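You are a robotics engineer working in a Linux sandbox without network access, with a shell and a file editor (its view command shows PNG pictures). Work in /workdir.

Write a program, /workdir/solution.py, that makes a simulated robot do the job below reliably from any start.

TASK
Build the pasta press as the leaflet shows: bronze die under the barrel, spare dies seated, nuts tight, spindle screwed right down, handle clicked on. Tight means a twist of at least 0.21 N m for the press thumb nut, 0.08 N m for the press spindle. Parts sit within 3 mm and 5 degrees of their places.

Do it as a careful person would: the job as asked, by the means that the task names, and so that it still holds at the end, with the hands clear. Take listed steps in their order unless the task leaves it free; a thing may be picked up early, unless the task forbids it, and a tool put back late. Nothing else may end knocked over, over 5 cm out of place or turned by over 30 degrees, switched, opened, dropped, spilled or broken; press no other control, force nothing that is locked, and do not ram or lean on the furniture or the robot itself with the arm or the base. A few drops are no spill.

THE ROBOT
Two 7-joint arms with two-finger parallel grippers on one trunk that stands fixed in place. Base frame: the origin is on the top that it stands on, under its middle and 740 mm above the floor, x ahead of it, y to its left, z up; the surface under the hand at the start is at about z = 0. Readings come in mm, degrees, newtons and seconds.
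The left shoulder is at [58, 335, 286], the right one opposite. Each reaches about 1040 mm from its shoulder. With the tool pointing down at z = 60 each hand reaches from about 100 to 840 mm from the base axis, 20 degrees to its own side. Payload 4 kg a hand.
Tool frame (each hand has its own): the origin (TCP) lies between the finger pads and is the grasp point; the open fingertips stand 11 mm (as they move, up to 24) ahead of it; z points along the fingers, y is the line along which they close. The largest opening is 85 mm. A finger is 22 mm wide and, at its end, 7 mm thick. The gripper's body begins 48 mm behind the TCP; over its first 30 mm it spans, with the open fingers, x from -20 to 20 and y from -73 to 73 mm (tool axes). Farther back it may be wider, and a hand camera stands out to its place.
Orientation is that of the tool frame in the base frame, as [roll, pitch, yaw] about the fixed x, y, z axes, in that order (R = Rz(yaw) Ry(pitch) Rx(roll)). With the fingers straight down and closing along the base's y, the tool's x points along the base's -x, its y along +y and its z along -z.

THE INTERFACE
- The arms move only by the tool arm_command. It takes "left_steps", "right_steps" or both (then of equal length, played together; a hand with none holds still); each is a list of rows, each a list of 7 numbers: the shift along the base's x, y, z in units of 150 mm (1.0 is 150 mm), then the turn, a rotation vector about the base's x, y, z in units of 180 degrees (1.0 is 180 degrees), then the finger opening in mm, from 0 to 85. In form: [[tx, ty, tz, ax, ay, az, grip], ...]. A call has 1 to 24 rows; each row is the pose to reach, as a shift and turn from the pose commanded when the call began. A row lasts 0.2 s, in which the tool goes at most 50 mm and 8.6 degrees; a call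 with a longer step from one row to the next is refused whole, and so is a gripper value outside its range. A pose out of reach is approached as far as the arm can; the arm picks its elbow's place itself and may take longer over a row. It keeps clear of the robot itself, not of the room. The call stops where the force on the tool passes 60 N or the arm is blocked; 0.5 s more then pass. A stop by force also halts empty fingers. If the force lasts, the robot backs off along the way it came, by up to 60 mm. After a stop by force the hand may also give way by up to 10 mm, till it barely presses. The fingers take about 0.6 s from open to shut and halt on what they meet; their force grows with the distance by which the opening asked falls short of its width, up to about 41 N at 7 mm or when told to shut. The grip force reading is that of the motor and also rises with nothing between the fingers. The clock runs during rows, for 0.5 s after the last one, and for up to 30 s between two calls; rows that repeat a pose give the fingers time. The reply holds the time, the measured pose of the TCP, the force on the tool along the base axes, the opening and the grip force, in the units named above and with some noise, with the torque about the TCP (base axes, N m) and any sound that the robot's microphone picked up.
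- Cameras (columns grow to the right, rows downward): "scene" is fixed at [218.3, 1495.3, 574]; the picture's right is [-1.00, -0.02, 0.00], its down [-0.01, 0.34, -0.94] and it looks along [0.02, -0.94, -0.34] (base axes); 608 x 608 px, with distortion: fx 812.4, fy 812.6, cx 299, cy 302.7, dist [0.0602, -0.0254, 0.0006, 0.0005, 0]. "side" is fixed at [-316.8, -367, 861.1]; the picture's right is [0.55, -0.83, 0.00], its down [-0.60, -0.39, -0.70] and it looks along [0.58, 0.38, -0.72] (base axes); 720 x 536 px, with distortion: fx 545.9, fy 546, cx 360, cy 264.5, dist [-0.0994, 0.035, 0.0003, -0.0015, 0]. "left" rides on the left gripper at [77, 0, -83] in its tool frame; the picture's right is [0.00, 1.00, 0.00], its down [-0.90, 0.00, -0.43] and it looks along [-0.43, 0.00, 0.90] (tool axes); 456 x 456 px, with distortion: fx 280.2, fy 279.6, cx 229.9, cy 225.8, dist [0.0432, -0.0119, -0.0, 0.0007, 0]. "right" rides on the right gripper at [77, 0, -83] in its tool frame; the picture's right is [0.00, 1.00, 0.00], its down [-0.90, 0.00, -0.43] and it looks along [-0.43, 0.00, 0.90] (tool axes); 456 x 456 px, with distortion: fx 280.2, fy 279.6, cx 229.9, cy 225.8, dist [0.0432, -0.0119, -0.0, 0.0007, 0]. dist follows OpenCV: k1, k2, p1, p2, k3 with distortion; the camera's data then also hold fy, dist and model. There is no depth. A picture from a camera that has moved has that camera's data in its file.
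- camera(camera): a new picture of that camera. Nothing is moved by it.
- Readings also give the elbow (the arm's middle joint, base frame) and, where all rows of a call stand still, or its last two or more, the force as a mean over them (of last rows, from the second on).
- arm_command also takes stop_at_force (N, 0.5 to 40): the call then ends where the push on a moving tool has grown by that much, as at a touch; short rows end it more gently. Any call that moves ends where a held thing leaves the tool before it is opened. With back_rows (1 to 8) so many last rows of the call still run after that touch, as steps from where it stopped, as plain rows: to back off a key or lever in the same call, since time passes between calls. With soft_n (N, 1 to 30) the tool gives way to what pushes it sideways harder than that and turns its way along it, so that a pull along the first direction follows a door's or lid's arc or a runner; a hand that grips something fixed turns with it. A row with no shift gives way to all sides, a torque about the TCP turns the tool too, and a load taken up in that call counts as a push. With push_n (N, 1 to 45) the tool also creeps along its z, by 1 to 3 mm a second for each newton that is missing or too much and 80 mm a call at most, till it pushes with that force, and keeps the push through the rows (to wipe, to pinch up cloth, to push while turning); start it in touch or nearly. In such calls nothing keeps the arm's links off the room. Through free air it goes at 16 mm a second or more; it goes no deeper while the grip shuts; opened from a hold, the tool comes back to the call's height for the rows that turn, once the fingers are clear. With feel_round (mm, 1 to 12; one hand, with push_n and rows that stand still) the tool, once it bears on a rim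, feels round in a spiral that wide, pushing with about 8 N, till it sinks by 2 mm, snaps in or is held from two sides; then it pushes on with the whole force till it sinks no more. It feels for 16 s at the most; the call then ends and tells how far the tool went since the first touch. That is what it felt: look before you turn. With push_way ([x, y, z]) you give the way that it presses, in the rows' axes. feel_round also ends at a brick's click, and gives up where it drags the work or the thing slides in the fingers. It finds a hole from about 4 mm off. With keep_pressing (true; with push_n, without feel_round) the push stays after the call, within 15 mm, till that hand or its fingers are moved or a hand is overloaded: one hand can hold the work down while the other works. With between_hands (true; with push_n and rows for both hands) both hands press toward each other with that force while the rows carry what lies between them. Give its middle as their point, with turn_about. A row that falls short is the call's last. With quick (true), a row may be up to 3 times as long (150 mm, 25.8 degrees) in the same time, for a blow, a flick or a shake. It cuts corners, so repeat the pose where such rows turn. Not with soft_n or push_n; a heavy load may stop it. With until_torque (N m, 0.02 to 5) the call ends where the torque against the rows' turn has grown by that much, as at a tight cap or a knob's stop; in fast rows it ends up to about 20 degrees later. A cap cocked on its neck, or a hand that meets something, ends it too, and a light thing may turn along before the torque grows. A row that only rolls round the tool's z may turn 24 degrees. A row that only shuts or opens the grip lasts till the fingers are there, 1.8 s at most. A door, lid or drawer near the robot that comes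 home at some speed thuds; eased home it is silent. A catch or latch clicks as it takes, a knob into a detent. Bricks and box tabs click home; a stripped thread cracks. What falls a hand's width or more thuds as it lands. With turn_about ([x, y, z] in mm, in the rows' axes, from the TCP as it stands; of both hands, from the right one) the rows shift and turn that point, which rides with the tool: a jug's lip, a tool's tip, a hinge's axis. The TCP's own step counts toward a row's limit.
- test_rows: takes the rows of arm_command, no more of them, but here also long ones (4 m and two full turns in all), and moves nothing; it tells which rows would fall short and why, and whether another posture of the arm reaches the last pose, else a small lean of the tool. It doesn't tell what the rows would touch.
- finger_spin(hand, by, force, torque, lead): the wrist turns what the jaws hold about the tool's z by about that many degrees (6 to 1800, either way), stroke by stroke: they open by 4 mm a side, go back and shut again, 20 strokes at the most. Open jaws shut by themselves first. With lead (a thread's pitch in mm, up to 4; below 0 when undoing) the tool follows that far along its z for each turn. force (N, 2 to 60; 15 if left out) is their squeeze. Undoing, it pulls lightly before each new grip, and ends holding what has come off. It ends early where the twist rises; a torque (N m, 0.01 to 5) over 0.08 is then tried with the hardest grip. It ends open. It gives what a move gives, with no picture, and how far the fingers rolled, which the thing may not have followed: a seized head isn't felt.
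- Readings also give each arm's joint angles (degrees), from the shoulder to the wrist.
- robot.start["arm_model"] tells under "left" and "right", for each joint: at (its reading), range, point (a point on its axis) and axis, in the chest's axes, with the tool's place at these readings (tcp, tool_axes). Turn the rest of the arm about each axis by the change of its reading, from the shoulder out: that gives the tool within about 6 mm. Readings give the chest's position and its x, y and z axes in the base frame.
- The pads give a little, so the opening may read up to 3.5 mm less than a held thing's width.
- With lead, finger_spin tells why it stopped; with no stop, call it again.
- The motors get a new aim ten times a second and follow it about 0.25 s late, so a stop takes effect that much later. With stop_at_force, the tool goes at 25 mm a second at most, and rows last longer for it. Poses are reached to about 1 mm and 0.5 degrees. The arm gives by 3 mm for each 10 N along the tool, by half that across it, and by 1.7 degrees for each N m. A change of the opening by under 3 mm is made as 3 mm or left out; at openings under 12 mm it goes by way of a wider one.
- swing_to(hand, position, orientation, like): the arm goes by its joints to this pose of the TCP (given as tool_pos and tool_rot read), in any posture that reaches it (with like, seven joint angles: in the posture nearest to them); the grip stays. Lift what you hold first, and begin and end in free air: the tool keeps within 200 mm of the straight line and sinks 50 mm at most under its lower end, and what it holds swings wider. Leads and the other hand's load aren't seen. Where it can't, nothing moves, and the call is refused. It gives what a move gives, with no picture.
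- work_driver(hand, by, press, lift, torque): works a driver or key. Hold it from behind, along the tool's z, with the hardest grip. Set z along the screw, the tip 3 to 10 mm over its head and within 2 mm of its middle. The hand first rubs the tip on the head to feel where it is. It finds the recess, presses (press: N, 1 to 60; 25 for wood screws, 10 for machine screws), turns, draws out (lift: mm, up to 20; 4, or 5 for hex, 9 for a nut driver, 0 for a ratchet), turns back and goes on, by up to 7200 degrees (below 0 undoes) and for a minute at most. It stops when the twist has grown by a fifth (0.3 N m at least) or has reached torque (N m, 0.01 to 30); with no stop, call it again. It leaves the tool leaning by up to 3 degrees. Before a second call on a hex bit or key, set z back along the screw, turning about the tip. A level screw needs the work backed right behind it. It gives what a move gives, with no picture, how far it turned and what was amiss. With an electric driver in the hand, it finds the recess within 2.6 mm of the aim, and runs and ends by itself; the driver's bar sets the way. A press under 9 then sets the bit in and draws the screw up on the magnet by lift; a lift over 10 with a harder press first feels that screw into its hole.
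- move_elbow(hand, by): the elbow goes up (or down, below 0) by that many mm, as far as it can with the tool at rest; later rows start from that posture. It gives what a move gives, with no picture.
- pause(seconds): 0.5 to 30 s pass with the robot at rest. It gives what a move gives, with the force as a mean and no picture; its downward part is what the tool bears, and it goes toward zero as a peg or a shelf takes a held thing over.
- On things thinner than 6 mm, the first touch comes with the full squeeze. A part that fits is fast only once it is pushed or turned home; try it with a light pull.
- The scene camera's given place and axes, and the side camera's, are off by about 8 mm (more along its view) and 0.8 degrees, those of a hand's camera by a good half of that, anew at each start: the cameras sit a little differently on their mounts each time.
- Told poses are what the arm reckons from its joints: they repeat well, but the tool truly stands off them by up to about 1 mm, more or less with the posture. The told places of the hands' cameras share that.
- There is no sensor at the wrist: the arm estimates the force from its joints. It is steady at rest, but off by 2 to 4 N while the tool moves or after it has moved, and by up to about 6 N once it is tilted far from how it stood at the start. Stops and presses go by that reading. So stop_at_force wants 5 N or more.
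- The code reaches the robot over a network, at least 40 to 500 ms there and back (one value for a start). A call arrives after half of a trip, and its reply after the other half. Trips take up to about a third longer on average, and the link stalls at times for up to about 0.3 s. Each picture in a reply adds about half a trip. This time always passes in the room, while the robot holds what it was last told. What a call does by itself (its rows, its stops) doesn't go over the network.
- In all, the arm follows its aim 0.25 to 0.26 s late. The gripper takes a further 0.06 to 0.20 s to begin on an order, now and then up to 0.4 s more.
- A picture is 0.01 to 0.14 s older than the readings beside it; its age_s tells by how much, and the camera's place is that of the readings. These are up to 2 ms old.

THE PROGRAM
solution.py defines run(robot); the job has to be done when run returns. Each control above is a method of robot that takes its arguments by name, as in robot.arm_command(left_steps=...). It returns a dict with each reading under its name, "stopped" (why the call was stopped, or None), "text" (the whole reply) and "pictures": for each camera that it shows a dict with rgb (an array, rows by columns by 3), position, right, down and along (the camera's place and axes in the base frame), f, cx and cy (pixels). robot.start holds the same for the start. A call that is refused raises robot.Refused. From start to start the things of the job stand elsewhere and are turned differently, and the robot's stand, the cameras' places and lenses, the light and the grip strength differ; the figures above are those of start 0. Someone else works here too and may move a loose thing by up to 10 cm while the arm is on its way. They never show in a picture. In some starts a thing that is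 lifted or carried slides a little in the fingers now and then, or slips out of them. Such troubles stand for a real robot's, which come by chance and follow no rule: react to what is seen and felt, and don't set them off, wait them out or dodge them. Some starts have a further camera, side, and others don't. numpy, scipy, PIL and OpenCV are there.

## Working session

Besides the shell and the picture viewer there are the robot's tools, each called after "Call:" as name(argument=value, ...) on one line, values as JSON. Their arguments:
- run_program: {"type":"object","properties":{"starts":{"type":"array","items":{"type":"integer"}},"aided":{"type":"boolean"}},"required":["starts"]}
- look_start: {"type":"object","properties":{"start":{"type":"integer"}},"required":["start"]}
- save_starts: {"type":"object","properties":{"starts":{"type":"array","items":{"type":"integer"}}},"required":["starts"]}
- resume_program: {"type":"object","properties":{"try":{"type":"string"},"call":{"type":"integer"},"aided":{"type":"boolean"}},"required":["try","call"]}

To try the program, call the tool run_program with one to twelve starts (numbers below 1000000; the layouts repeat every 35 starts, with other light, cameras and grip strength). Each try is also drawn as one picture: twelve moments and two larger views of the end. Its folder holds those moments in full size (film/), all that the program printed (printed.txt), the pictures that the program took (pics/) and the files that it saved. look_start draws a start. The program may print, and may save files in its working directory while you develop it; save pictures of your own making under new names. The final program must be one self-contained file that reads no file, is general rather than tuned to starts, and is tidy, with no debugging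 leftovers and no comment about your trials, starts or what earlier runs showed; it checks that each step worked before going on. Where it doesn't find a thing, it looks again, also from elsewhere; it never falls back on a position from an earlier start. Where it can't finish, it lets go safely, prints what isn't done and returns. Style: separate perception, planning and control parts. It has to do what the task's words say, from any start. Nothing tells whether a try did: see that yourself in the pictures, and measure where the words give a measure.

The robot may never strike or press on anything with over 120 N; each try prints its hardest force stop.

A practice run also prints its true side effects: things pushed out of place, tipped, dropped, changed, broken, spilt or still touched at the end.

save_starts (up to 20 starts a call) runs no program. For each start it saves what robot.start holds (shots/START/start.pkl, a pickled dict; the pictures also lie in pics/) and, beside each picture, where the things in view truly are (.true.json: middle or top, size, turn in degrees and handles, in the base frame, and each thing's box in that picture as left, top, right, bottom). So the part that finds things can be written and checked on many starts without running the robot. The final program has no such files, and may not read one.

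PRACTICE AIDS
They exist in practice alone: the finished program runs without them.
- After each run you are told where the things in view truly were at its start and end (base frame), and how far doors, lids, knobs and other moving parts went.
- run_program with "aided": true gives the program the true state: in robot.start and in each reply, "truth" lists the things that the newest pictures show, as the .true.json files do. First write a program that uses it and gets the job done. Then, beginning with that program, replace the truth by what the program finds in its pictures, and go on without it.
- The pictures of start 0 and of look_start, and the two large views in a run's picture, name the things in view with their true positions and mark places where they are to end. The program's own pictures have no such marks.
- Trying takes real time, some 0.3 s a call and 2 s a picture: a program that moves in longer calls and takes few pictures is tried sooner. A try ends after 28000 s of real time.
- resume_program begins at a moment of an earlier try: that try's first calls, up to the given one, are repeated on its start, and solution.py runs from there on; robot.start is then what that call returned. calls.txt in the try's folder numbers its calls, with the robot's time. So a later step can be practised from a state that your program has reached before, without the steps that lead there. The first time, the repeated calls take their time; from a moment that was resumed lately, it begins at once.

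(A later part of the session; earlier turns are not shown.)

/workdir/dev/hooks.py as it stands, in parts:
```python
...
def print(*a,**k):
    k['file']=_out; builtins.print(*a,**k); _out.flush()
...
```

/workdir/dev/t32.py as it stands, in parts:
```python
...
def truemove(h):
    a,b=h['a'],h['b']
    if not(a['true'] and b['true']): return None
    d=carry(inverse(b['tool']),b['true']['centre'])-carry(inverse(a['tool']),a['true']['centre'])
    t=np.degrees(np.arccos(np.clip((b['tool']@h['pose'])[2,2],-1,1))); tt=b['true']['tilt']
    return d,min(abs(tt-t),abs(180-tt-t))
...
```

```bash
cd /workdir && cat dev/t32.py; cat dev/t30.py; cat dev/holds.py; ls -la dev/keep
```

```text
exec(open('/workdir/dev/replay.py').read())
import io,contextlib
DEV.error=staticmethod(lambda p:'')
H=[h for f in sorted(glob.glob('/workdir/dev/keep/holds_*.pkl')) for h in pickle.load(open(f,'rb'))]
def unpack(x):
    P=dict(x['pic']); P['rgb']=cv2.imdecode(P['rgb'],1); m=Mount(P); m.correction,m.wood=x['mount']
    return x['tool'],View(P,m,[Body(hand(x['gap']).fingers,x['tool'])]),[Part(*p) for p in x['parts']]
def truemove(h):
    a,b=h['a'],h['b']
    if not(a['true'] and b['true']): return None
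    d=carry(inverse(b['tool']),b['true']['centre'])-carry(inverse(a['tool']),a['true']['centre'])
    t=np.degrees(np.arccos(np.clip((b['tool']@h['pose'])[2,2],-1,1))); tt=b['true']['tilt']
    return d,min(abs(tt-t),abs(180-tt-t))
def hold_of(h):
    tool,v,o=unpack(h['a']); part=Part(h['kind'],tool@h['pose'])
    with contextlib.redirect_stdout(io.StringIO()): return Hold(part,tool,v,o)
def one(i):
    h=H[i]; hold=hold_of(h); p0=hold.pose
    with contextlib.redirect_stdout(io.StringIO()) as s: ok=hold.follow(*unpack(h['b']))
    m=hold.part.shape.middle
    return ok,carry(hold.pose,m)-carry(p0,m),turn_of(hold.pose@inverse(p0)),s.getvalue().strip()
if __name__=='__main__':
    from multiprocessing import Pool
    with Pool(2) as P: R=P.map(one,range(len(H)))
    n=0
    for i,(h,(ok,d,t,s)) in sorted(enumerate(zip(H,R)),key=lambda x:x[1][0]['kind']):
        T=truemove(h)
        if np.any(d) or not ok or (T and (np.linalg.norm(T[0][[0,2]])>1.8 or T[1]>1.5)):
            n+=1; print(i,h['run'][9:],h['kind'],'k%d'%h['k'],'true',T and (T[0][[0,2]].round(1).tolist(),round(T[1])),'got',d[[0,2]].round(1),round(t[1],1),'' if ok else 'LOST',s[5:].split('[')[0])
    print(n,'of',len(H))
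# the slid column of 030_start59, from the saved pictures
exec(open('/workdir/dev/dry2.py').read().split("if __name__")[0])
import json
b=surveyed('028_start59'); arm=b.crew.left; S=pickle.load(open('/workdir/runs/028_start59/state00.pkl','rb'))
arm.mount.correction,arm.mount.wood=S['left'][:2]
def pv(n,gap=18):
    f=f'/workdir/dev/keep/{n}_left'; P=json.load(open(f+'.json')); P['rgb']=np.array(Image.open(f+'.png').convert('RGB'))
    v=View(P,arm.mount,[]); tool=v.told@inverse(arm.camera); v.robot=[Body(hand(gap).fingers,tool)]; return v,tool
v0,t0=pv(231); v1,t1=pv(237); v2,t2=pv(253)
part=min(b.scene.loose('short column'),key=lambda p:np.linalg.norm(p.middle-[503,-168,31]))
if __name__=='__main__':
    h=Hold(part,t0,v0,b.scene.parts); p0=h.pose; ims=[zoom(v0,[Body(part.shape,t0@p0)],carry(t0@p0,[0,0,35]),100,2)]
    for v,t in ((v1,t1),(v2,t2)):
        h.pose=p0; t_=time.time(); h.follow(t,v,b.scene.parts); print(time.time()-t_); ims.append(zoom(v,[Body(part.shape,t@h.pose)],carry(t@p0,[0,0,35]),100,2))
    for d in range(-30,13,3):
        q,s=h.fit_from(p0@h.error@shift(z=d),t1,v1,b.scene.parts); print(d,round(q,2),(inverse(p0)@s)[:3,3].round(1))
    Image.fromarray(np.hstack(ims)).save('/workdir/view/a.png')
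# extracts (grip view, later view) pairs with the truth from logs into dev/keep/holds_RUN.pkl
exec(open('/workdir/dev/replay.py').read())
for run in sys.argv[1:]:
    _L.clear(); L=logof(run)['log']; out=[]; first=None
    for i,e in enumerate(L):
        if e['held'] is None: first=e; k=0; continue
        k+=1
        if k==1: pose0=e['hold'][0]
        kind=e['parts'][e['held']][0]
        def tr(x,tool):
            T=[t for t in x['truth'] if DEV.NAMES.get(t['name'],t['name'])==kind]
            return min(T,key=lambda t:np.linalg.norm(tool[:3,3]-t['centre'])) if T else None
        def pack(x):
            tool=pose_from_reading(x['readings'][x['hand']+'_tool_pos'],x['readings'][x['hand']+'_tool_rot'])
            P=dict(x['picture']); P['rgb']=cv2.imencode('.png',P['rgb'])[1]
            return dict(pic=P,tool=tool,gap=x['readings'][x['hand']+'_finger_gap'],true=tr(x,tool),mount=x['mount'],n=x['n'],parts=[p[:2] for j,p in enumerate(x['parts']) if j!=e['held']])
        if first['hand']==e['hand']: out.append(dict(run=run,kind=kind,k=k,pose=pose0,a=pack(first),b=pack(e)))
    pickle.dump(out,open(f'/workdir/dev/keep/holds_{run}.pkl','wb')); print(run,len(out))
total 90196
drwxr-xr-x 2 agent agent     4096 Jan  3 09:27 .
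drwxr-xr-x 3 agent agent     4096 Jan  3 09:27 ..
-rw-r--r-- 1 agent agent      273 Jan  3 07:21 231_left.json
-rw-r--r-- 1 agent agent   303481 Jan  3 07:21 231_left.png
-rw-r--r-- 1 agent agent      274 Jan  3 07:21 237_left.json
-rw-r--r-- 1 agent agent   312297 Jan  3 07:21 237_left.png
-rw-r--r-- 1 agent agent      273 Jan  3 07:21 253_left.json
-rw-r--r-- 1 agent agent   313551 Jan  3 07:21 253_left.png
-rw-r--r-- 1 agent agent 10147416 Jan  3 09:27 holds_031_start107.pkl
-rw-r--r-- 1 agent agent 10403011 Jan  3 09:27 holds_031_start108.pkl
-rw-r--r-- 1 agent agent 10094579 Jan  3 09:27 holds_031_start109.pkl
-rw-r--r-- 1 agent agent 13464351 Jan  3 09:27 holds_031_start110.pkl
-rw-r--r-- 1 agent agent  9414306 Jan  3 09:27 holds_031_start111.pkl
-rw-r--r-- 1 agent agent  8193774 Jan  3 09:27 holds_031_start112.pkl
-rw-r--r-- 1 agent agent 11245210 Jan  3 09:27 holds_031_start113.pkl
-rw-r--r-- 1 agent agent 18423093 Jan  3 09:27 holds_031_start59.pkl
```

```bash
cd /workdir && cat dev/replay.py; cat src/30_camera.py
```

```text
exec(open('/workdir/dev/logs.py').read()); exec(open('/workdir/dev/fake.py').read())
import warnings; warnings.simplefilter('ignore')
import os; _cwd=os.getcwd(); os.chdir('/tmp'); exec(open('/workdir/dev/hooks.py').read()); os.chdir(_cwd); del print
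_L={}
def logof(run):
    if run not in _L: _L[run]=pickle.load(open(f'/workdir/runs/{run}/log.pkl','rb'))
    return _L[run]
def at(run,n):
    """builder (with a fake robot), arm and view at picture n of a run"""
    L=logof(run); e=[x for x in L['log'] if x['n']==n][0] if n>0 else L['log'][n]
    S=pickle.load(open(sorted(glob.glob(f'/workdir/runs/{run}/state*.pkl'))[0],'rb')) if glob.glob(f'/workdir/runs/{run}/state*.pkl') else None
    f=Fake.__new__(Fake); f.start=dict(L['start']); f.r={**f.start,**e['readings']}; f.k={h:kin_of(f.start,h) for h in('left','right')}; f.log=[]
    b=Builder(f); b.crew.link.readings.update(e['readings']); DEV.crew=b.crew; DEV.truth=e['truth']
    for k,pose,fitted,rest in e['parts']:
        p=Part(k,pose); p.step=None if fitted is None or fitted is False else STEPS[fitted]; p.rest=None if rest is None else rests(k)[min(rest,len(rests(k))-1)]; b.scene.parts.append(p)
    if S: b.scene.right_wall,b.scene.far_wall=S['walls']
    for a in b.crew.arms:
        a.aim=a.pose; a.opening=a.gap
        if S: a.mount.correction,a.mount.wood,a.home,a.camera=S[a.name]
    arm=getattr(b.crew,e['hand']); arm.mount.correction,arm.mount.wood=e['mount']; b.crew.working={arm}
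    if e['held'] is not None: 
        h=arm.hold=Hold.__new__(Hold); h.part=b.scene.parts[e['held']]
        h.pose,h.error,h.quality=e['hold'] if isinstance(e['hold'],tuple) else (e['hold'],np.eye(4),.65)
    return b,arm,b.crew.view(arm,e['picture'])
def zoom(v,bodies,point,r=30,sc=6):
    im=overlay(v,bodies,sc,(255,0,255)); m=(im==(255,0,255)).all(-1); im[cv2.dilate(m.astype(np.uint8),np.ones((2,2)))>0]=(255,0,255)
    c=((v.project(point)+.5)*sc).astype(int); im=np.pad(im,((r*sc,r*sc),(r*sc,r*sc),(0,0)))
    return im[c[1]:c[1]+2*r*sc,c[0]:c[0]+2*r*sc]


# ======================================================================================
# Perception: pictures, and fitting shapes to their edges
# ======================================================================================

def tints(colours):
    """How warm, how green and how bright colours are, on a log scale."""
    red, green, blue = np.moveaxis(np.log(colours + np.float32(4)), -1, 0)
    return red - blue, green - (red + blue) / 2, (red + green + blue) / 3


def ramp(values, zero, one):
    return np.clip((values - zero) / (one - zero), 0, 1)


def looks_of(image, wood):
    """How much each pixel looks like each of the kit's materials, judged against the wood."""
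    warm, green, bright = (a - b for a, b in zip(tints(image), tints(wood)))
    wooden = ((np.abs(warm) < 0.2) & (np.abs(green) < 0.05)).astype(np.float32)
    around = [cv2.blur(layer, (61, 61)) for layer in (wooden * bright, wooden)]
    bright = bright - around[0] / (around[1] + 0.01)
    red = ramp(green, -0.15, -0.25)
    grey = ramp(warm, -0.22, -0.42) * ramp(green, 0.06, 0.02) * (1 - red)
    return {"green": ramp(green, 0.0, 0.07) * ramp(warm, -0.45, -0.65),
            "brass": ramp(green, 0.05, 0.12) * ramp(warm, -0.62, -0.42),
            "red": red,
            "brown": ramp(green - 0.09 * warm, -0.025, -0.06) * ramp(bright, 0.3, 0.1) * (1 - red),
            "grey": grey,
            "steel": grey * ramp(bright, -0.25, 0.0),
            "white": grey * ramp(bright, 0.1, 0.35),
            "black": grey * ramp(bright, -0.05, -0.25),
            "pale": ramp(warm, -0.22, -0.42)}


class Mount:
    """How a hand's camera truly sits, as a correction of its told pose, and how it shows wood."""

    def __init__(self, picture):
        self.correction = np.eye(4)
        upper = picture["rgb"][:260].reshape(-1, 3).astype(np.float32)
        warm = tints(upper)[0]
        self.wood = np.median(upper[np.abs(warm - np.percentile(warm, 80)) < 0.15], axis=0)


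class View:
    """One picture of a hand camera, with the bodies of the robot that may stand in its way."""

    def __init__(self, picture, mount, robot):
        axes = np.array([picture["right"], picture["down"], picture["along"]], float).T
        self.told = shift(*picture["position"])
        self.told[:3, :3] = Rotation.from_matrix(axes).as_matrix()
        self.mount = mount
        self.robot = robot
        self.image = cv2.GaussianBlur(picture["rgb"].astype(np.float32), (0, 0), 0.7)
        self.size = np.array(self.image.shape[1::-1])
        self.lens = np.array([[picture["f"], 0, picture["cx"]],
                              [0, picture.get("fy", picture["f"]), picture["cy"]], [0, 0, 1]])
        self.distortion = np.array(picture.get("dist", np.zeros(5)), float)

    @property
    def pose(self):
        return self.told @ self.mount.correction

    @property
    def eye(self):
        return self.pose[:3, 3]

    def looks(self):
        return {look: (250 * layer).astype(np.uint8)
                for look, layer in looks_of(self.image, self.mount.wood).items()}

    def project(self, points):
        local = carry(inverse(self.pose), points)
        depth = np.maximum(local[..., 2], 1e-3)
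        x, y = (np.clip(local[..., i] / depth, -1.5, 1.5) for i in (0, 1))
        k1, k2, p1, p2, k3 = self.distortion
        r2 = x * x + y * y
        gain = 1 + r2 * (k1 + r2 * (k2 + r2 * k3))
        bent = np.stack([x * gain + 2 * p1 * x * y + p2 * (r2 + 2 * x * x),
                         y * gain + 2 * p2 * x * y + p1 * (r2 + 2 * y * y)], axis=-1)
        return bent * np.diag(self.lens)[:2] + self.lens[:2, 2]

    def inside(self, pixels, margin=2.0):
        return ((pixels > margin) & (pixels < self.size - 1 - margin)).all(axis=-1)

    def colours(self, pixels, image=None):
        pixels = np.asarray(pixels, np.float32)
        grid = pixels.reshape(len(pixels), -1, 2)
        found = cv2.remap(self.image if image is None else image, grid, None,
                          cv2.INTER_LINEAR, borderMode=cv2.BORDER_REPLICATE)
        return found.reshape(pixels.shape[:-1] + found.shape[2:])

    def share(self, look, pixels):
        """How much pixels have a look, from 0 to 1."""
        return self.colours(pixels, self.looks[look]) / np.float32(250)

    def shows(self, points, others=()):
        """Which points are in the picture, hidden neither by the robot nor by other bodies."""
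        shown = self.inside(self.project(points), 5.0)
        for other in (*self.robot, *others):
            if shown.any():
                shown[shown] = ~other.hides(self.eye, points[shown], 0.7)
        return shown

    def open_at(self, level, others=()):
        """A mask of the pixels that see down to a level, past the robot and other bodies."""
        mask = np.zeros(self.image.shape[:2], np.uint8)
        mask[3:-3, 3:-3] = 1
        for body in (*self.robot, *others):
            for skin in body.shape.skins:
                points = carry(body.pose, skin)
                points = points[(points[:, 2] > level - 3) & ((points - self.eye) @ self.pose[:3, 2] > 20)]
                if len(points) > 2:
                    outline = cv2.convexHull(self.project(points).round().astype(np.int32))
                    cv2.fillConvexPoly(mask, outline, 0)
                    cv2.polylines(mask, [outline], True, 0, 2 if body.shape.radius < 150 else 6)
        return mask.astype(np.float32)


class Contour:
    """The edge points of a body that a view should show, with their normals in the picture."""

    def __init__(self, body, view, others=()):
        eye = view.eye
        local, tangents = body.shape.contour(carry(inverse(body.pose), eye))
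        points = carry(body.pose, local)
        rays = unit(points - eye)
        across = np.cross(rays, tangents @ body.pose[:3, :3].T)
        keep = (np.linalg.norm(across, axis=1) > 0.2) & ~body.hides(eye, points - 0.3 * rays, -0.1)
        across = unit(across) * np.linalg.norm(points - eye, axis=1)[:, None] / view.lens[0, 0]

        def covered(pixels):
            return body.hides(eye, points + pixels * across + 300 * rays)

        one, other = covered(0.5), covered(-0.5)
        outer = one != other
        keep &= outer | (covered(2.5) & covered(-2.5))
        keep &= view.shows(points, others)
        across[one] *= -1
        self.body, self.view = body, view
        self.local, self.outer = local[keep], outer[keep]
        points, across = points[keep], across[keep]
        along = view.project(points + 0.2 * tangents[keep] @ body.pose[:3, :3].T) - view.project(points)
        normals = unit(along[:, ::-1] * [1, -1])
        outward = np.sum(normals * (view.project(points + across) - view.project(points)), axis=1)
        self.normals = normals * np.where(outward < 0, -1, 1)[:, None]

    def __len__(self):
        return len(self.local)

    @property
    def pixels(self):
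        return self.view.project(carry(self.body.pose, self.local))

    def match(self, reach, look=None):
        """Find the edge within so many pixels of each point: any, or the outline of a look."""
        steps = np.arange(-reach - 1.5, reach + 1.51, 0.5)
        pixels = self.pixels
        samples = pixels[:, None] + steps[:, None] * self.normals[:, None]
        along = self.normals[:, None, ::-1] * [1, -1]
        beside = [samples + side * along for side in (-1, 0, 1)]
        if look:
            profile = 100 * np.mean([self.view.share(look, row) for row in beside], axis=0)
            slope = np.maximum(profile[:, :-2] - profile[:, 2:], 0) * self.outer[:, None]
            profile = profile[..., None]
        else:
            profile = np.mean([self.view.colours(row) for row in beside], axis=0)
            slope = np.linalg.norm(profile[:, 2:] - profile[:, :-2], axis=-1)
        steps = steps[2:-2]
        before, here, after = slope[:, :-2], slope[:, 1:-1], slope[:, 2:]
        merit = here * (here >= before) * (here > after) * np.exp(-0.5 * (steps / reach) ** 2)
        rows, best = np.arange(len(pixels)), merit.argmax(axis=1)
        before, here, after = before[rows, best], here[rows, best], after[rows, best]
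        bend = np.maximum(2 * here - before - after, 1e-6)
        offsets = steps[best] + 0.25 * np.clip((after - before) / bend, -1, 1)
        self.targets = pixels + offsets[:, None] * self.normals
        contrast = here / (profile[rows, best + 2].mean(axis=-1) + 25)
        self.weights = np.clip((contrast - 0.04) / 0.12, 0, 1) * (merit[rows, best] > 0)

    def misses(self):
        """How far each point lies from the edge that was found for it, in pixels."""
        return np.sum((self.targets - self.pixels) * self.normals, axis=1)

    def slopes(self):
        """The points, and how a shift of each moves it along its normal."""
        points = carry(self.body.pose, self.local)
        pixels = self.view.project(points)
        moves = [self.view.project(points + 0.1 * axis) - pixels for axis in np.eye(3)]
        return points, np.stack([np.sum(m * self.normals, axis=1) for m in moves], axis=1) * 10


def twist_pose(twist):
    return shift(*twist[:3]) @ turn(twist[3:])


def fit(freedoms, views, others=(), reaches=(4, 3, 2, 1.5), mounts=(), look=None):
    """Move bodies, and camera mounts if given, till their contours lie on the pictures' edges.

    `freedoms` maps each body to the rows (shift, turn about its middle) along which it may
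    move; a row's length is how far it may be expected to.  Returns the last contours.
    """
    starts = dict(zip(freedoms, np.cumsum([0] + [len(rows) for rows in freedoms.values()])))
    count = sum(len(rows) for rows in freedoms.values())
    starts.update({mount: count + 6 * i for i, mount in enumerate(mounts)})
    count += 6 * len(mounts)
    mount_rows = np.diag([4.0, 4.0, 4.0, 0.5, 0.5, 0.5])
    total, contours = np.zeros(count), []
    for reach in reaches:
        contours = [Contour(body, view, [o for o in others if o is not body])
                    for body in freedoms for view in views]
        contours = [contour for contour in contours if len(contour)]
        for contour in contours:
            contour.match(reach, look)
        for _ in range(3):
            normal, right = np.eye(count), -total
            for contour in contours:
                body, view, misses = contour.body, contour.view, contour.misses()
                points, slopes = contour.slopes()
                rows = np.zeros((len(points), count))
                turning = np.radians(np.cross(points - body.middle, slopes))
                rows[:, starts[body]:starts[body] + len(freedoms[body])] = \
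                    np.c_[slopes, turning] @ freedoms[body].T
                if view.mount in starts:
                    axes = view.pose[:3, :3]
                    turning = np.radians(np.cross(points - view.eye, slopes))
                    rows[:, starts[view.mount]:starts[view.mount] + 6] = \
                        -np.c_[slopes @ axes, turning @ axes] @ mount_rows
                weights = contour.weights / (1 + (misses / (0.4 * reach)) ** 2) ** 2
                normal += (rows.T * weights) @ rows
                right = right + (rows.T * weights) @ misses
            step = np.linalg.solve(normal, right)
            total = total + step
            for body, rows in freedoms.items():
                twist = step[starts[body]:starts[body] + len(rows)] @ rows
                body.pose = moved(turned_about(body.pose, twist[3:], body.middle), twist[:3])
            for mount in mounts:
                twist = step[starts[mount]:starts[mount] + 6] @ mount_rows
                mount.correction = mount.correction @ twist_pose(twist)
    return contours


def agreement(contours):
    """The share of contour points that lie on a clear edge."""
    count = sum(len(contour) for contour in contours)
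    hits = sum(np.sum(contour.weights * np.exp(-0.5 * (contour.misses() / 0.8) ** 2))
               for contour in contours)
    return float(hits / max(count, 20))


EVERY_WAY = np.diag([3.0, 3.0, 3.0, 4.0, 4.0, 4.0])
ON_LEVEL = np.diag([5.0, 5.0, 0, 0, 0, 0])[:2]
ON_LEVEL_TURNING = np.diag([5.0, 5.0, 0, 0, 0, 5.0])[[0, 1, 5]]
```

```bash
cd /workdir && cat src/20_models.py; sed -n 1,120p src/50_planning.py
```

```text
# ======================================================================================
# What the kit, its surroundings and the hand look like
# ======================================================================================

SLAB = 16.0                     # top of the base's slab
ROD_TOP = 220.0
ROD_X, ROD_Y = 72.0, 25.0       # the rods in the base's frame; the press's axis lies between
SEAT_X, SEAT_Y = 49.0, -42.0    # the seats of the spare dies
RACK_TOP = 10.0                 # top of the board on whose pegs some parts may stand
ALONG_X = turn(Y * 90)


def turned_part(steps, bores=()):
    """A round part of (radius, low, high) steps; bores are (radius, z) mouths in its faces."""
    edges = [ring(radius, z) for radius, low, high in steps for z in (low, high)]
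    return Shape([cylinder(*step) for step in steps], edges + [ring(*bore) for bore in bores])


def cross_piece(half_width, solids, edges):
    holes = [ring(4.7, z, shift(side * ROD_X)) for side in (-1, 1) for z in (0, 12)]
    return Shape([box((-88, 88), (-half_width, half_width), (0, 12))] + solids,
                 [rectangle(88, half_width, z) for z in (0, 12)] + holes + edges)


def base_shape():
    rods = [cylinder(4, SLAB, ROD_TOP, shift(side * ROD_X, ROD_Y)) for side in (-1, 1)]
    slab = [box((-102, 102), (-69, 69), (0, SLAB - 2)), box((-100, 100), (-67, 67), (0, SLAB))]
    return Shape(slab + rods, [rectangle(102, 69, z, corner=5) for z in (0, SLAB - 2)])


def dish_shape():
    corners = [cylinder(8, 0, 24, shift(45 * a, 20 * b)) for a in (-1, 1) for b in (-1, 1)]
    edges = [rectangle(53, 28, 24, corner=8), rectangle(50, 25, 24, corner=6), rectangle(53, 28, 0, corner=8)]
    return Shape([box((-45, 45), (-28, 28), (0, 24)), box((-53, 53), (-20, 20), (0, 24))] + corners, edges)


def handle_shape():
    solids = [cylinder(14, 0, 27), cone((14, 12), 27, 30)]
    edges = [ring(6.5, 0), ring(14, 0), ring(14, 27), ring(12, 30)]
    for axis in (planar(0, 0, 21.5, yaw) @ ALONG_X for yaw in (0, 180)):
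        solids += [cone((6.9, 9), 10, 72, axis), cone((9, 6), 72, 76, axis)]
        edges += [ring(9, 72, axis), ring(6, 76, axis)]
    return Shape(solids, edges)


def rack_shape():
    """The wooden rack, from the middle between its two outer pegs toward the spindle's cup."""
    pegs = [cylinder(4, 10, 36, shift(x)) for x in (-137.5, -82.5, -27.5, 27.5)]
    return Shape([box((-165, 112), (-27, 27), (0, 10)), cylinder(15, 10, 40, shift(84.5))] + pegs,
                 [line((-160, y, 10), (107, y, 10)) for y in (-27, 27)])


def leaflet_shape():
    """The tent card, from the middle of its front edge; x points away from the robot."""
    slope = shift(z=4) @ turn(Y * -53.3)
    corners = carry(slope, [(0, -210, 0), (0, 210, 0), (305, 210, 0), (305, -210, 0)])
    face = Solid(False, (152.5, 210, 2), slope @ shift(152.5, 0, -2))
    under = [box((0.75 * z + 3, 240 - 0.2 * z), (-209, 209), (0, z)) for z in (20, 80, 150, 230)]
    return Shape([face] + under,
                 [line(corners[i - 1], corners[i], 10) for i in range(3)], spacing=10)


DIE = turned_part([(20, 0, 15)])
SHAPES = {
    "base": base_shape(),
    "white die": DIE,
    "red die": DIE,
    "bronze die": DIE,
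    "dish": dish_shape(),
    "short column": turned_part([(10, 0, 62)], [(5.2, 0), (5.2, 62)]),
    "long column": turned_part([(8, 0, 100)], [(5.2, 0), (5.2, 100)]),
    "die plate": cross_piece(28, [], [ring(20.6, 12), ring(15.5, 0)]),
    "barrel": turned_part([(27, 0, 10), (23, 10, 64)], [(19, 64), (20.6, 0)]),
    "piston": turned_part([(18, 0, 15), (9, 15, 75)]),
    "bridge": cross_piece(18, [cylinder(15, 12, 22)], [ring(15, 22), ring(15, 12)]),
    "nut": turned_part([(8, 0, 5), (14, 5, 15)], [(4, 15), (4, 0)]),
    "spindle": turned_part([(7, 0, 66), (14, 66, 82), (5.5, 82, 96)]),
    "handle": handle_shape(),
    "rack": rack_shape(),
    "leaflet": leaflet_shape(),
}


class Part(Body):
    def __init__(self, kind, pose):
        super().__init__(SHAPES[kind], pose)
        self.kind = kind
        self.rest = None        # the way in which it rests while it is loose
        self.score = 0.0        # how well it matched when it was sought on the table
        self.step = None        # the step by which it was put on the press

    @property
    def fitted(self):
        return self.step is not None


def merged(parts):
    """Parts as one body, in the frame of the first."""
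    solids, edges = [], []
    for part in parts:
        offset = inverse(parts[0].pose) @ part.pose
        points, tangents = part.shape.edges
        solids += [Solid(solid.round, solid.half, offset @ solid.pose, solid.flare)
                   for solid in part.shape.solids]
        edges.append((carry(offset, points), tangents @ offset[:3, :3].T))
    return Body(Shape(solids, edges, spacing=15), parts[0].pose)


def fingertip(opening):
    """How far the fingertips stand ahead of the TCP; they swing on 57 mm links."""
    return 24.2 - 57.15 + np.sqrt(57.15 ** 2 - (opening / 2 - 6) ** 2)


def strut(start, end, half_across, half_thick):
    """A bar between two points that lie in the tool's x-z or y-z plane."""
    start, end = np.array(start, float), np.array(end, float)
    pose = shift(*(start + end) / 2) @ turn(swing_between(Z, unit(end - start)))
    half = (half_across, half_thick) if start[0] == end[0] else (half_thick, half_across)
    return Solid(False, (*half, np.linalg.norm(end - start) / 2), pose)


def both_fingers(opening, half_width, across, behind):
    """A box on each finger: from its pad outward, and from its tip backward."""
    return [box((-half_width, half_width), side * (opening / 2 + np.array(across)),
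                fingertip(opening) - np.array(behind)) for side in (-1, 1)]


def tip_solids(opening):
    return both_fingers(opening, 11, (0, 7), (0, 38)) + both_fingers(opening, 8, (7, 14), (6, 44))


def linkage_solids(opening):
    half, tip = opening / 2, fingertip(opening)
    solids = both_fingers(opening, 14, (2, 33), (41, 56))
    for side in (-1, 1):
        solids += [strut((0, side * (half + 7), tip - 40), (0, side * 12.7, -82), 19.5, 7),
                   strut((0, side * (half + 26), tip - 48),
                         (0, side * (58 + 0.1 * opening), -64 - 0.33 * opening), 9, 8)]
    return solids + [box((-16, 16), (-28, 28), (-62, -48)), box((-16, 16), (-44, 44), (-100, -62))]


WRIST_AND_CAMERA = [cylinder(39, -150, -100), cylinder(42, -260, -150),
                    box((-58, -31), (-17, 17), (-123, -82)),
                    Solid(False, (14, 14, 14), shift(82, 0, -99.5) @ turn(Y * -25.4)),
                    strut((36, 0, -123), (72, 0, -106), 6, 5),
                    box((30, 87), (-34, 34), (-172, -140)), box((30, 76), (-47, 47), (-172, -140))]


class Hand:
    """The hand's shapes in the tool's frame, at one opening."""

    def __init__(self, opening):
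        tips, linkage = tip_solids(opening), linkage_solids(opening)
        self.tips = Shape(tips)
        self.fingers = Shape(tips + linkage)
        self.upper = Shape(linkage + WRIST_AND_CAMERA)
        self.whole = Shape(tips + linkage + WRIST_AND_CAMERA)


_hands = functools.cache(Hand)


def hand(opening):
    return _hands(round(opening))


FOOT = Shape([cylinder(48, 0, 220), cylinder(74, 220, 340)], spacing=12)
UPPER_ARM = Shape([cylinder(52, 0, 421), cylinder(70, 370, 470)], spacing=20)
FOREARM = Shape([cylinder(52, 0, 365)], spacing=20)
WRIST = Shape([cylinder(50, -355, -260)], spacing=20)
TRUNK = Body(Shape([cylinder(44, 0, 70), box((-110, 55), (-30, 30), (70, 110)),
                    cylinder(26, 0, 800, shift(z=90) @ turn(Y * -20))], spacing=12), np.eye(4))


# ======================================================================================
# Planning: arm postures, clearances and routes
# ======================================================================================

class Kinematics:
    """One arm's chain.  Postures keep joint 3 near zero, so the elbow stands upright."""

    def __init__(self, model, chest):
        self.at = np.array(model["at"], float)
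        self.range = np.array(model["range"], float)
        self.points = carry(chest, model["point"])
        self.axes = unit(np.array(model["axis"], float)) @ chest[:3, :3].T
        tool = shift(*model["tcp"])
        tool[:3, :3] = Rotation.from_matrix(np.array(model["tool_axes"]).T).as_matrix()
        self.tool = chest @ tool
        self.shoulder = self.points[1]
        self.upper = np.linalg.norm(self.points[3] - self.points[1])
        self.fore = np.linalg.norm(self.points[5] - self.points[3])
        self.wrist = carry(inverse(self.tool), self.points[5])

    def forward(self, joints):
        """Tool poses, joint points and joint axes for rows of joint angles."""
        joints = np.atleast_2d(joints)
        pose = np.tile(np.eye(4), (len(joints), 1, 1))
        points, axes = np.zeros((2, len(joints), 7, 3))
        for i, (point, axis) in enumerate(zip(self.points, self.axes)):
            points[:, i] = pose[:, :3, :3] @ point + pose[:, :3, 3]
            axes[:, i] = pose[:, :3, :3] @ axis
            angle = np.radians(joints[:, i] - self.at[i])[:, None, None]
            skew = np.cross(np.eye(3), axis)
            step = np.tile(np.eye(4), (len(joints), 1, 1))
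            step[:, :3, :3] += np.sin(angle) * skew + (1 - np.cos(angle)) * (skew @ skew)
            step[:, :3, 3] = point - step[:, :3, :3] @ point
            pose = pose @ step
        return pose @ self.tool, points, axes

    def refine(self, joints, poses, free, rounds):
        """Damped least squares on the free joints; also tells which poses were reached."""
        joints = np.array(joints, float)
        for _ in range(rounds + 1):
            tools, points, axes = self.forward(joints)
            turns = Rotation.from_matrix(poses[:, :3, :3] @ tools[:, :3, :3].transpose(0, 2, 1))
            error = np.c_[(poses[:, :3, 3] - tools[:, :3, 3]) / 1000, turns.as_rotvec()]
            slope = np.concatenate([np.cross(axes, tools[:, None, :3, 3] - points) / 1000, axes],
                                   axis=2) * np.array(free)[:, None]
            normal = slope.transpose(0, 2, 1) @ slope + 1e-5 * np.eye(6)
            step = (slope @ np.linalg.solve(normal, error[..., None]))[..., 0]
            joints += np.degrees(np.clip(step, -0.4, 0.4))
        return joints, np.linalg.norm(error * [1, 1, 1, 0.2, 0.2, 0.2], axis=1) < 1e-3

    def postures(self, poses, twist=0.0):
        """Joint angles for tool poses, with joint 3 at `twist`; NaN where out of reach."""
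        poses = np.array(poses)
        arm = poses[:, :3, :3] @ self.wrist + poses[:, :3, 3] - self.shoulder
        length = np.linalg.norm(arm, axis=1)
        bend = np.arccos(np.clip((length ** 2 - self.upper ** 2 - self.fore ** 2)
                                 / (2 * self.upper * self.fore), -0.9, 0.995))
        lead = np.arctan2(self.fore * np.sin(bend), self.upper + self.fore * np.cos(bend))
        joints = np.zeros((len(poses), 7))
        joints[:, 0] = np.degrees(np.arctan2(arm[:, 1], arm[:, 0])) * np.sign(self.axes[0, 2])
        joints[:, 1] = np.degrees(np.arccos(arm[:, 2] / length) - lead)
        joints[:, 2] = twist
        joints[:, 3] = np.degrees(bend)
        tools, _, axes = self.forward(joints)
        pitch = unit(np.cross(np.cross(axes[:, 4], axes[:, 5]), axes[:, 4]))
        frame = np.stack([np.cross(pitch, axes[:, 4]), pitch, axes[:, 4]], axis=2)
        left = frame.transpose(0, 2, 1) @ poses[:, :3, :3] @ tools[:, :3, :3].transpose(0, 2, 1) @ frame
        roll = np.degrees(np.arctan2(left[:, 1, 2], left[:, 0, 2]))
        flip = np.abs(roll) > 120
        joints[:, 4] = wrap(roll + 180 * flip)
        joints[:, 5] = np.degrees(np.arccos(np.clip(left[:, 2, 2], -1, 1))) * np.where(flip, -1, 1)
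        spin = np.degrees(np.arctan2(left[:, 2, 1], -left[:, 2, 0])) + 180 * flip
        joints[:, 6] = spin * np.sign(np.sum(axes[:, 4] * axes[:, 6], axis=1))
        joints, reached = self.refine(joints, poses, [1, 1, 0, 1, 1, 1, 1], 7)
        joints = wrap(joints)
        joints[~(reached & self.allows(joints))] = np.nan
        return joints

    def follow(self, joints, poses):
        """The postures through which the arm goes from `joints` along poses; None if it can't."""
        path = []
        for pose in poses:
            (joints,), (reached,) = self.refine([joints], pose[None], np.ones(7), 2)
            if not (reached and self.allows(joints, 0.5)):
                return None
            path.append(joints)

    def allows(self, joints, share=1.0):
        margin = share * np.array([8, 5, 8, 4, 8, 4, 8])
        margin_low = margin + share * np.array([0, 0, 0, 12, 0, 0, 0])
        return ((joints > self.range[:, 0] + margin_low) & (joints < self.range[:, 1] - margin)).all(axis=-1)

    def strain(self, joints):
        """How near postures come to the joints' ends, a straight wrist or a straight elbow."""
        spare = np.minimum(joints - self.range[:, 0], self.range[:, 1] - joints)
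        return (ramp(spare, 30, 5).sum(axis=-1) + ramp(np.abs(joints[..., 5]), 30, 5)
                + ramp(joints[..., 3], 45, 15)) * 2 + np.abs(joints[..., 4]) / 100

    def bodies(self, joints):
        """The foot, upper arm, forearm and wrist in one posture."""
        (tool,), (points,), _ = self.forward(joints)
        return [Body(FOOT, shift(*points[0, :2])), Body(UPPER_ARM, frame_along(points[1], points[3])),
                Body(FOREARM, frame_along(points[3], points[5])), Body(WRIST, tool)]

    def limbs(self, joints):
        """Tool poses, and the middles of balls that fill the upper arm, forearm and wrist."""
        tools, points, axes = self.forward(joints)
        corners = points[:, [1, 3, 5, 6]]
        balls = [corners[:, i] + share * (corners[:, i + 1] - corners[:, i])
                 for i, shares in enumerate([(0.4, 0.6, 0.8), (0.2, 0.4, 0.6, 0.8), (0, 0.3)])
                 for share in shares]
        balls += [points[:, 3] + side * axes[:, 3] for side in (-25, 25)]
        return tools, np.stack(balls, axis=1)


LIMB_RADIUS = 48.0
LIMB_ROOM = 12.0
```

```bash
cd /workdir && cat src/55_transfer.py | sed -n 1,175p
```

```text
# ======================================================================================
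# Planning: the leaflet's steps, grips, and ways straight down to a part or its place
# ======================================================================================

class Fastening:
    """How a part that comes to rest `proud` of its place is brought home.

    It is screwed down to a torque or, with no pitch, pushed till it snaps; `top` is the level
    of the face on which the fingertips can feel and push it.
    """

    def __init__(self, proud, top, pitch=0.0, torque=0.0):
        self.proud, self.top, self.pitch, self.torque = proud, top, pitch, torque


class Step:
    """Where a part goes in the base's frame, and the part (`mate`) that guides it there.

    It meets its mate `entry` above its place, and is let go `slide` above it.
    """

    def __init__(self, kind, at, mate, entry, slide=0.0, fastening=None):
        self.kind, self.place, self.mate, self.entry = kind, shift(*at), mate, entry
        self.slide, self.fastening = slide, fastening
        self.proud = fastening.proud if fastening else 0.0


def on_rods(kind, level, xs=(-ROD_X, ROD_X), **more):
    return [Step(kind, (x, ROD_Y, level), "base", ROD_TOP - level, **more) for x in xs]


PLATE_TOP = SLAB + 62 + 12
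DIE_FLOOR = PLATE_TOP - 5
BRIDGE_TOP = PLATE_TOP + 100 + 12
PISTON_TOP = DIE_FLOOR + 15 + 75
STEPS = [
    Step("white die", (-SEAT_X, SEAT_Y, SLAB), "base", 4),
    Step("red die", (SEAT_X, SEAT_Y, SLAB), "base", 4),
    Step("dish", (0, ROD_Y, SLAB), "base", 4),
    *on_rods("short column", SLAB),
    *on_rods("die plate", SLAB + 62, [0], slide=16),
    Step("bronze die", (0, ROD_Y, DIE_FLOOR), "die plate", 5),
    Step("barrel", (0, ROD_Y, PLATE_TOP), "bronze die", 10),
    Step("piston", (0, ROD_Y, DIE_FLOOR + 15), "barrel", PLATE_TOP + 64 - DIE_FLOOR - 15),
    *on_rods("long column", PLATE_TOP),
    *on_rods("bridge", BRIDGE_TOP - 12, [0]),
    *on_rods("nut", BRIDGE_TOP, fastening=Fastening(7.5, 15, pitch=1.25, torque=0.35)),
    Step("spindle", (0, ROD_Y, PISTON_TOP), "bridge", BRIDGE_TOP + 10 - PISTON_TOP,
         fastening=Fastening(20.4, 82, pitch=4.0, torque=0.16)),
    Step("handle", (0, ROD_Y, PISTON_TOP + 82), "spindle", 14, fastening=Fastening(2.0, 30)),
]


class Grip:
    """The tool's pose in a part's frame: `point` lies between the pads, `depth` behind the tips."""

    def __init__(self, width, point, depth=0.0, lean=0.0, yaw=0.0, play=14.0, cost=0.0):
        self.width, self.opening, self.cost = width, width + play, cost
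        self.pose = tool_pose(point, yaw, lean) @ shift(z=depth - fingertip(width))

    def holding(self, pose):
        """This grip with the part at another pose in the tool's frame."""
        grip = copy.copy(self)
        grip.pose = inverse(pose)
        return grip


def leaning_grips(width, height, leans, depths):
    """Grips across a round part, either way round; the deeper and the less they lean, the better."""
    return [Grip(width, Z * height, depth, side * lean,
                 cost=lean / 15 + (side < 0) + (depths[0] - depth) / 2)
            for lean in leans for side in (1, -1) for depth in depths]


def bar_grips(width, leans):
    """Grips across the middle of a flat part, the fingertips' low corners just clear of the table."""
    return [Grip(width, Z * (2.5 + 11 * np.sin(np.radians(lean))), 0, side * lean, cost=lean / 15)
            for lean in leans for side in (1, -1)]


SIDEWAYS = (40, 50, 65, 80, 90)
SLIGHTLY = (15, 28, 40)
GRIPS = {
    **dict.fromkeys(DIES, [Grip(40, Z * 6)]),
    "dish": [Grip(3, (-11, side * 26.5, 9), lean=-5, play=17) for side in (1, -1)],
    "short column": leaning_grips(20, 48, SIDEWAYS, (12, 6, 1)),
    "die plate": [Grip(56, (24, 0, 4.5), lean=-2)],
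    "barrel": [Grip(46, Z * 38)],
    "piston": [Grip(18, Z * 58)],
    "long column": [Grip(16, Z * 78)],
    "bridge": [Grip(36, Z * 3)],
    "nut": [Grip(28, Z * 3)],
    "spindle": [Grip(28, Z * 66)] + leaning_grips(28, 75, SIDEWAYS, (10, 6, 3)),
    "handle": [Grip(28, Z * 8)],
}
# Further grips, which only serve to stand a part up or to put it where there is more room.
SHIFTING_GRIPS = {
    **dict.fromkeys(DIES, leaning_grips(40, 10, SLIGHTLY, (4, 1))),
    "dish": [Grip(56, Z * 12, 3, lean, cost=abs(lean) / 15) for lean in (0, 20, -20, 35, -35)],
    "short column": [Grip(20, Z * 40)] + leaning_grips(20, 48, SLIGHTLY[:2], (10,)),
    "die plate": bar_grips(56, (5, 20, 35, 48)),
    "barrel": leaning_grips(46, 46, SLIGHTLY + SIDEWAYS[1:], (12, 6)),
    "piston": leaning_grips(18, 48, SLIGHTLY + SIDEWAYS[1:], (10, 5, 0)),
    "long column": leaning_grips(16, 80, SLIGHTLY + SIDEWAYS[1:], (6, 0, -2)),
    "bridge": bar_grips(36, (20, 35, 48)),
    "nut": leaning_grips(28, 10, SLIGHTLY, (4, 1)),
    "spindle": [],
    "handle": leaning_grips(28, 18, SLIGHTLY, (8,)),
}


def end_grips(lies, width, out, *heights):
    """Grips on a part that lies in a pose, so far out from its middle and at heights over the table."""
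    grips = [Grip(width, (side * out, 0, height + rise), 0, way * lean, 90 - 90 * side, cost=lean / 15)
             for height in heights for lean, rise in ((0, 0), (18, 0), (35, 4.5))
             for way in ((1, -1) if lean else (1,)) for side in (1, -1)]
    return [grip.holding(inverse(grip.pose) @ lies) for grip in grips]


# Grips on an overturned part that leave room for the other hand to take it the right way up.
TURNING_GRIPS = {
    **dict.fromkeys(DIES, end_grips(lying("red die", 20, 20), 40, 0, 13)),
    "dish": end_grips(upended("dish"), 56, 33, 12) + end_grips(on_edge("dish", 12), 24, 33, 34),
    "short column": end_grips(lying("short column", 10, 10), 20, 16, 4),
    "die plate": end_grips(upended("die plate"), 56, 35, 5) + end_grips(on_edge("die plate", 6), 12, 35, 34),
    "barrel": end_grips(upended("barrel"), 54, 0, 52) + end_grips(lying("barrel", 27.5, 23), 46, 10, 18),
    "piston": end_grips(lying("piston", 19.9, 8.9), 18, 8, 8),
    "long column": end_grips(lying("long column", 8, 8), 16, 10, 2.5),
    "bridge": end_grips(upended("bridge"), 36, 42, 8) + end_grips(on_edge("bridge", 6), 12, 45, 14),
    "nut": end_grips(upended("nut"), 28, 0, 2, 5) + end_grips(lying("nut", 14, 14), 28, 2, 8),
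    "spindle": end_grips(lying("spindle", 7, 17), 14, 10, 4),
    "handle": end_grips(upended("handle"), 16, 42, 2, 5) + end_grips(on_edge("handle", 21.5), 16, 45, 6, 9),
}
BARS = ("dish", "die plate", "bridge", "handle")


def twins(kind):
    """The poses that leave a part looking the same."""
    turns = [turn(Z * yaw) for yaw in range(0, 360, 180 if kind in BARS else 15)]
    return turns + [upended(kind) @ pose for pose in turns if "column" in kind or kind in DIES]


PICK_RISE = 70.0    # of the hover above a part
PLACE_RISE = 45.0   # of the hover above the entry of a place
SLIDE = 30.0        # how far a part may slide down between the fingers
DRAW = 45.0         # how far a part is drawn out of a tight spot
SHUT = Grip(0, Z * 30, play=0)


class Reach:
    """A straight way to a tool pose: from `top`, taken in `posture`, by way of a hover."""

    def __init__(self, tool, hover, posture, merit=0.0):
        self.tool, self.posture, self.merit = tool, posture, merit
        self.top = self.hover = hover
        self.back = unit(hover[:3, 3] - tool[:3, 3])


class Reacher:
    """Finds the ways straight down on which one arm takes or leaves a part."""

    def __init__(self, kinematics, obstacles, kind):
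        self.kinematics, self.obstacles, self.kind = kinematics, obstacles, kind

    def room(self, grip, tool, heights):
        """How good the room round the hand is at heights above a pose; None if it is too little."""
        opened, tips, upper = hand(grip.opening), 6.0, 12.0
        for height in heights:
            tips = self.obstacles.clearance(opened.tips, raised(tool, height), tips)
            upper = self.obstacles.clearance(opened.upper, raised(tool, height), upper)
            if tips < 1.0 or upper < 3.0:
                return None
        return tips + upper
```

```bash
cd /workdir && cat > dev/t33.py <<'EOF'
# per-kind summary of the hold follower's errors against the truth
exec(open('/workdir/dev/t32.py').read().split("if __name__")[0])
if __name__=='__main__':
    from multiprocessing import Pool
    with Pool(2) as P: R=P.map(one,range(len(H)))
    K={}
    for i,(h,(ok,d,t,s)) in enumerate(zip(H,R)):
        T=truemove(h)
        K.setdefault(h['kind'],[]).append((i,ok,d,t,T))
    for k,L in sorted(K.items()):
        LT=[x for x in L if x[4]]
        e=np.array([[*(x[2]-x[4][0])[[0,2]],abs(x[3][1])-x[4][1]] for x in LT]).reshape(-1,3)
        print(f"{k:13s} n={len(L):2d} truth={len(LT):2d} flagged={sum(bool(np.any(x[2])) for x in L):2d} lost={sum(not x[1] for x in L)} rms",np.sqrt((e**2).mean(0)).round(1),'max',np.abs(e).max(0).round(1) if len(e) else '',
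          'true:',[(x[0],x[4][0][[0,2]].round(1).tolist(),round(x[4][1]),'got',x[2][[0,2]].round(1).tolist(),round(x[3][1])) for x in LT if np.linalg.norm(x[4][0][[0,2]])>1.8 or x[4][1]>1.5] if len(sys.argv)>1 else '')
EOF
time python3 dev/t33.py v
```

```text
barrel        n= 8 truth= 8 flagged= 1 lost=0 rms [0.8 0.7 0.4] max [1.3 1.3 0.9] true: []
bridge        n= 8 truth= 8 flagged= 1 lost=0 rms [0.4 0.6 0.5] max [0.8 1.6 0.9] true: []
bronze die    n=11 truth=11 flagged= 6 lost=0 rms [0.8 0.7 3.2] max [1.3 1.2 5.6] true: []
die plate     n= 8 truth= 8 flagged= 1 lost=0 rms [0.3 0.8 0.6] max [0.6 1.8 0.9] true: []
dish          n=13 truth=13 flagged= 4 lost=0 rms [1.4 1.9 1.2] max [3.4 5.4 3.9] true: [(4, [-1.4, 3.0], 3, 'got', [0.8, -2.4], -3), (6, [-1.0, 4.2], 6, 'got', [2.4, 5.4], -6), (148, [0.6, 3.9], 4, 'got', [0.0, 0.0], 0), (149, [0.2, 2.9], 2, 'got', [-0.4, 2.7], -2), (150, [0.2, 2.8], 2, 'got', [-0.1, 2.6], -2)]
handle        n= 8 truth= 0 flagged= 1 lost=0 rms [nan nan nan] max  true: []
long column   n=16 truth=16 flagged=10 lost=0 rms [0.9 0.9 0.9] max [1.7 1.9 2.4] true: []
nut           n=16 truth=16 flagged= 4 lost=0 rms [0.8 0.5 0.6] max [1.3 0.8 1.5] true: [(18, [-0.4, 4.9], 1, 'got', [-0.6, 5.1], -1)]
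piston        n= 8 truth= 8 flagged= 3 lost=0 rms [0.4 1.1 1.1] max [0.5 1.7 2. ] true: []
red die       n=19 truth=19 flagged=17 lost=0 rms [1.  1.9 3.7] max [2.5 3.2 5.4] true: [(142, [0.5, 0.3], 4, 'got', [-0.5, 0.4], 4), (143, [0.0, 0.4], 4, 'got', [0.8, -2.7], 10), (144, [-0.3, 0.2], 5, 'got', [0.9, -2.6], 10), (145, [0.4, -0.2], 10, 'got', [0.1, -0.8], 9), (146, [-0.4, 0.2], 2, 'got', [0.4, -1.6], 5), (147, [0.3, 0.3], 2, 'got', [0.1, -1.3], 5)]
short column  n=16 truth=16 flagged= 7 lost=0 rms [1.3 1.4 0.8] max [2.4 2.7 3. ] true: []
spindle       n= 9 truth= 9 flagged= 5 lost=0 rms [0.8 1.3 0.4] max [1.6 2.2 0.7] true: [(36, [0.4, 3.5], 2, 'got', [-0.2, 1.8], -2), (162, [2.1, 1.2], 1, 'got', [0.6, 3.4], 0), (163, [2.5, 0.8], 0, 'got', [1.0, 2.8], 0)]
white die     n=25 truth=25 flagged=22 lost=0 rms [0.5 1.7 4. ] max [1.1 3.  5.7] true: [(117, [-0.4, 0.6], 2, 'got', [0.3, -0.9], 2), (138, [0.4, 0.1], 4, 'got', [0.9, -1.2], 5)]
real	0m52.790s
user	1m28.242s
sys	0m0.882s
```

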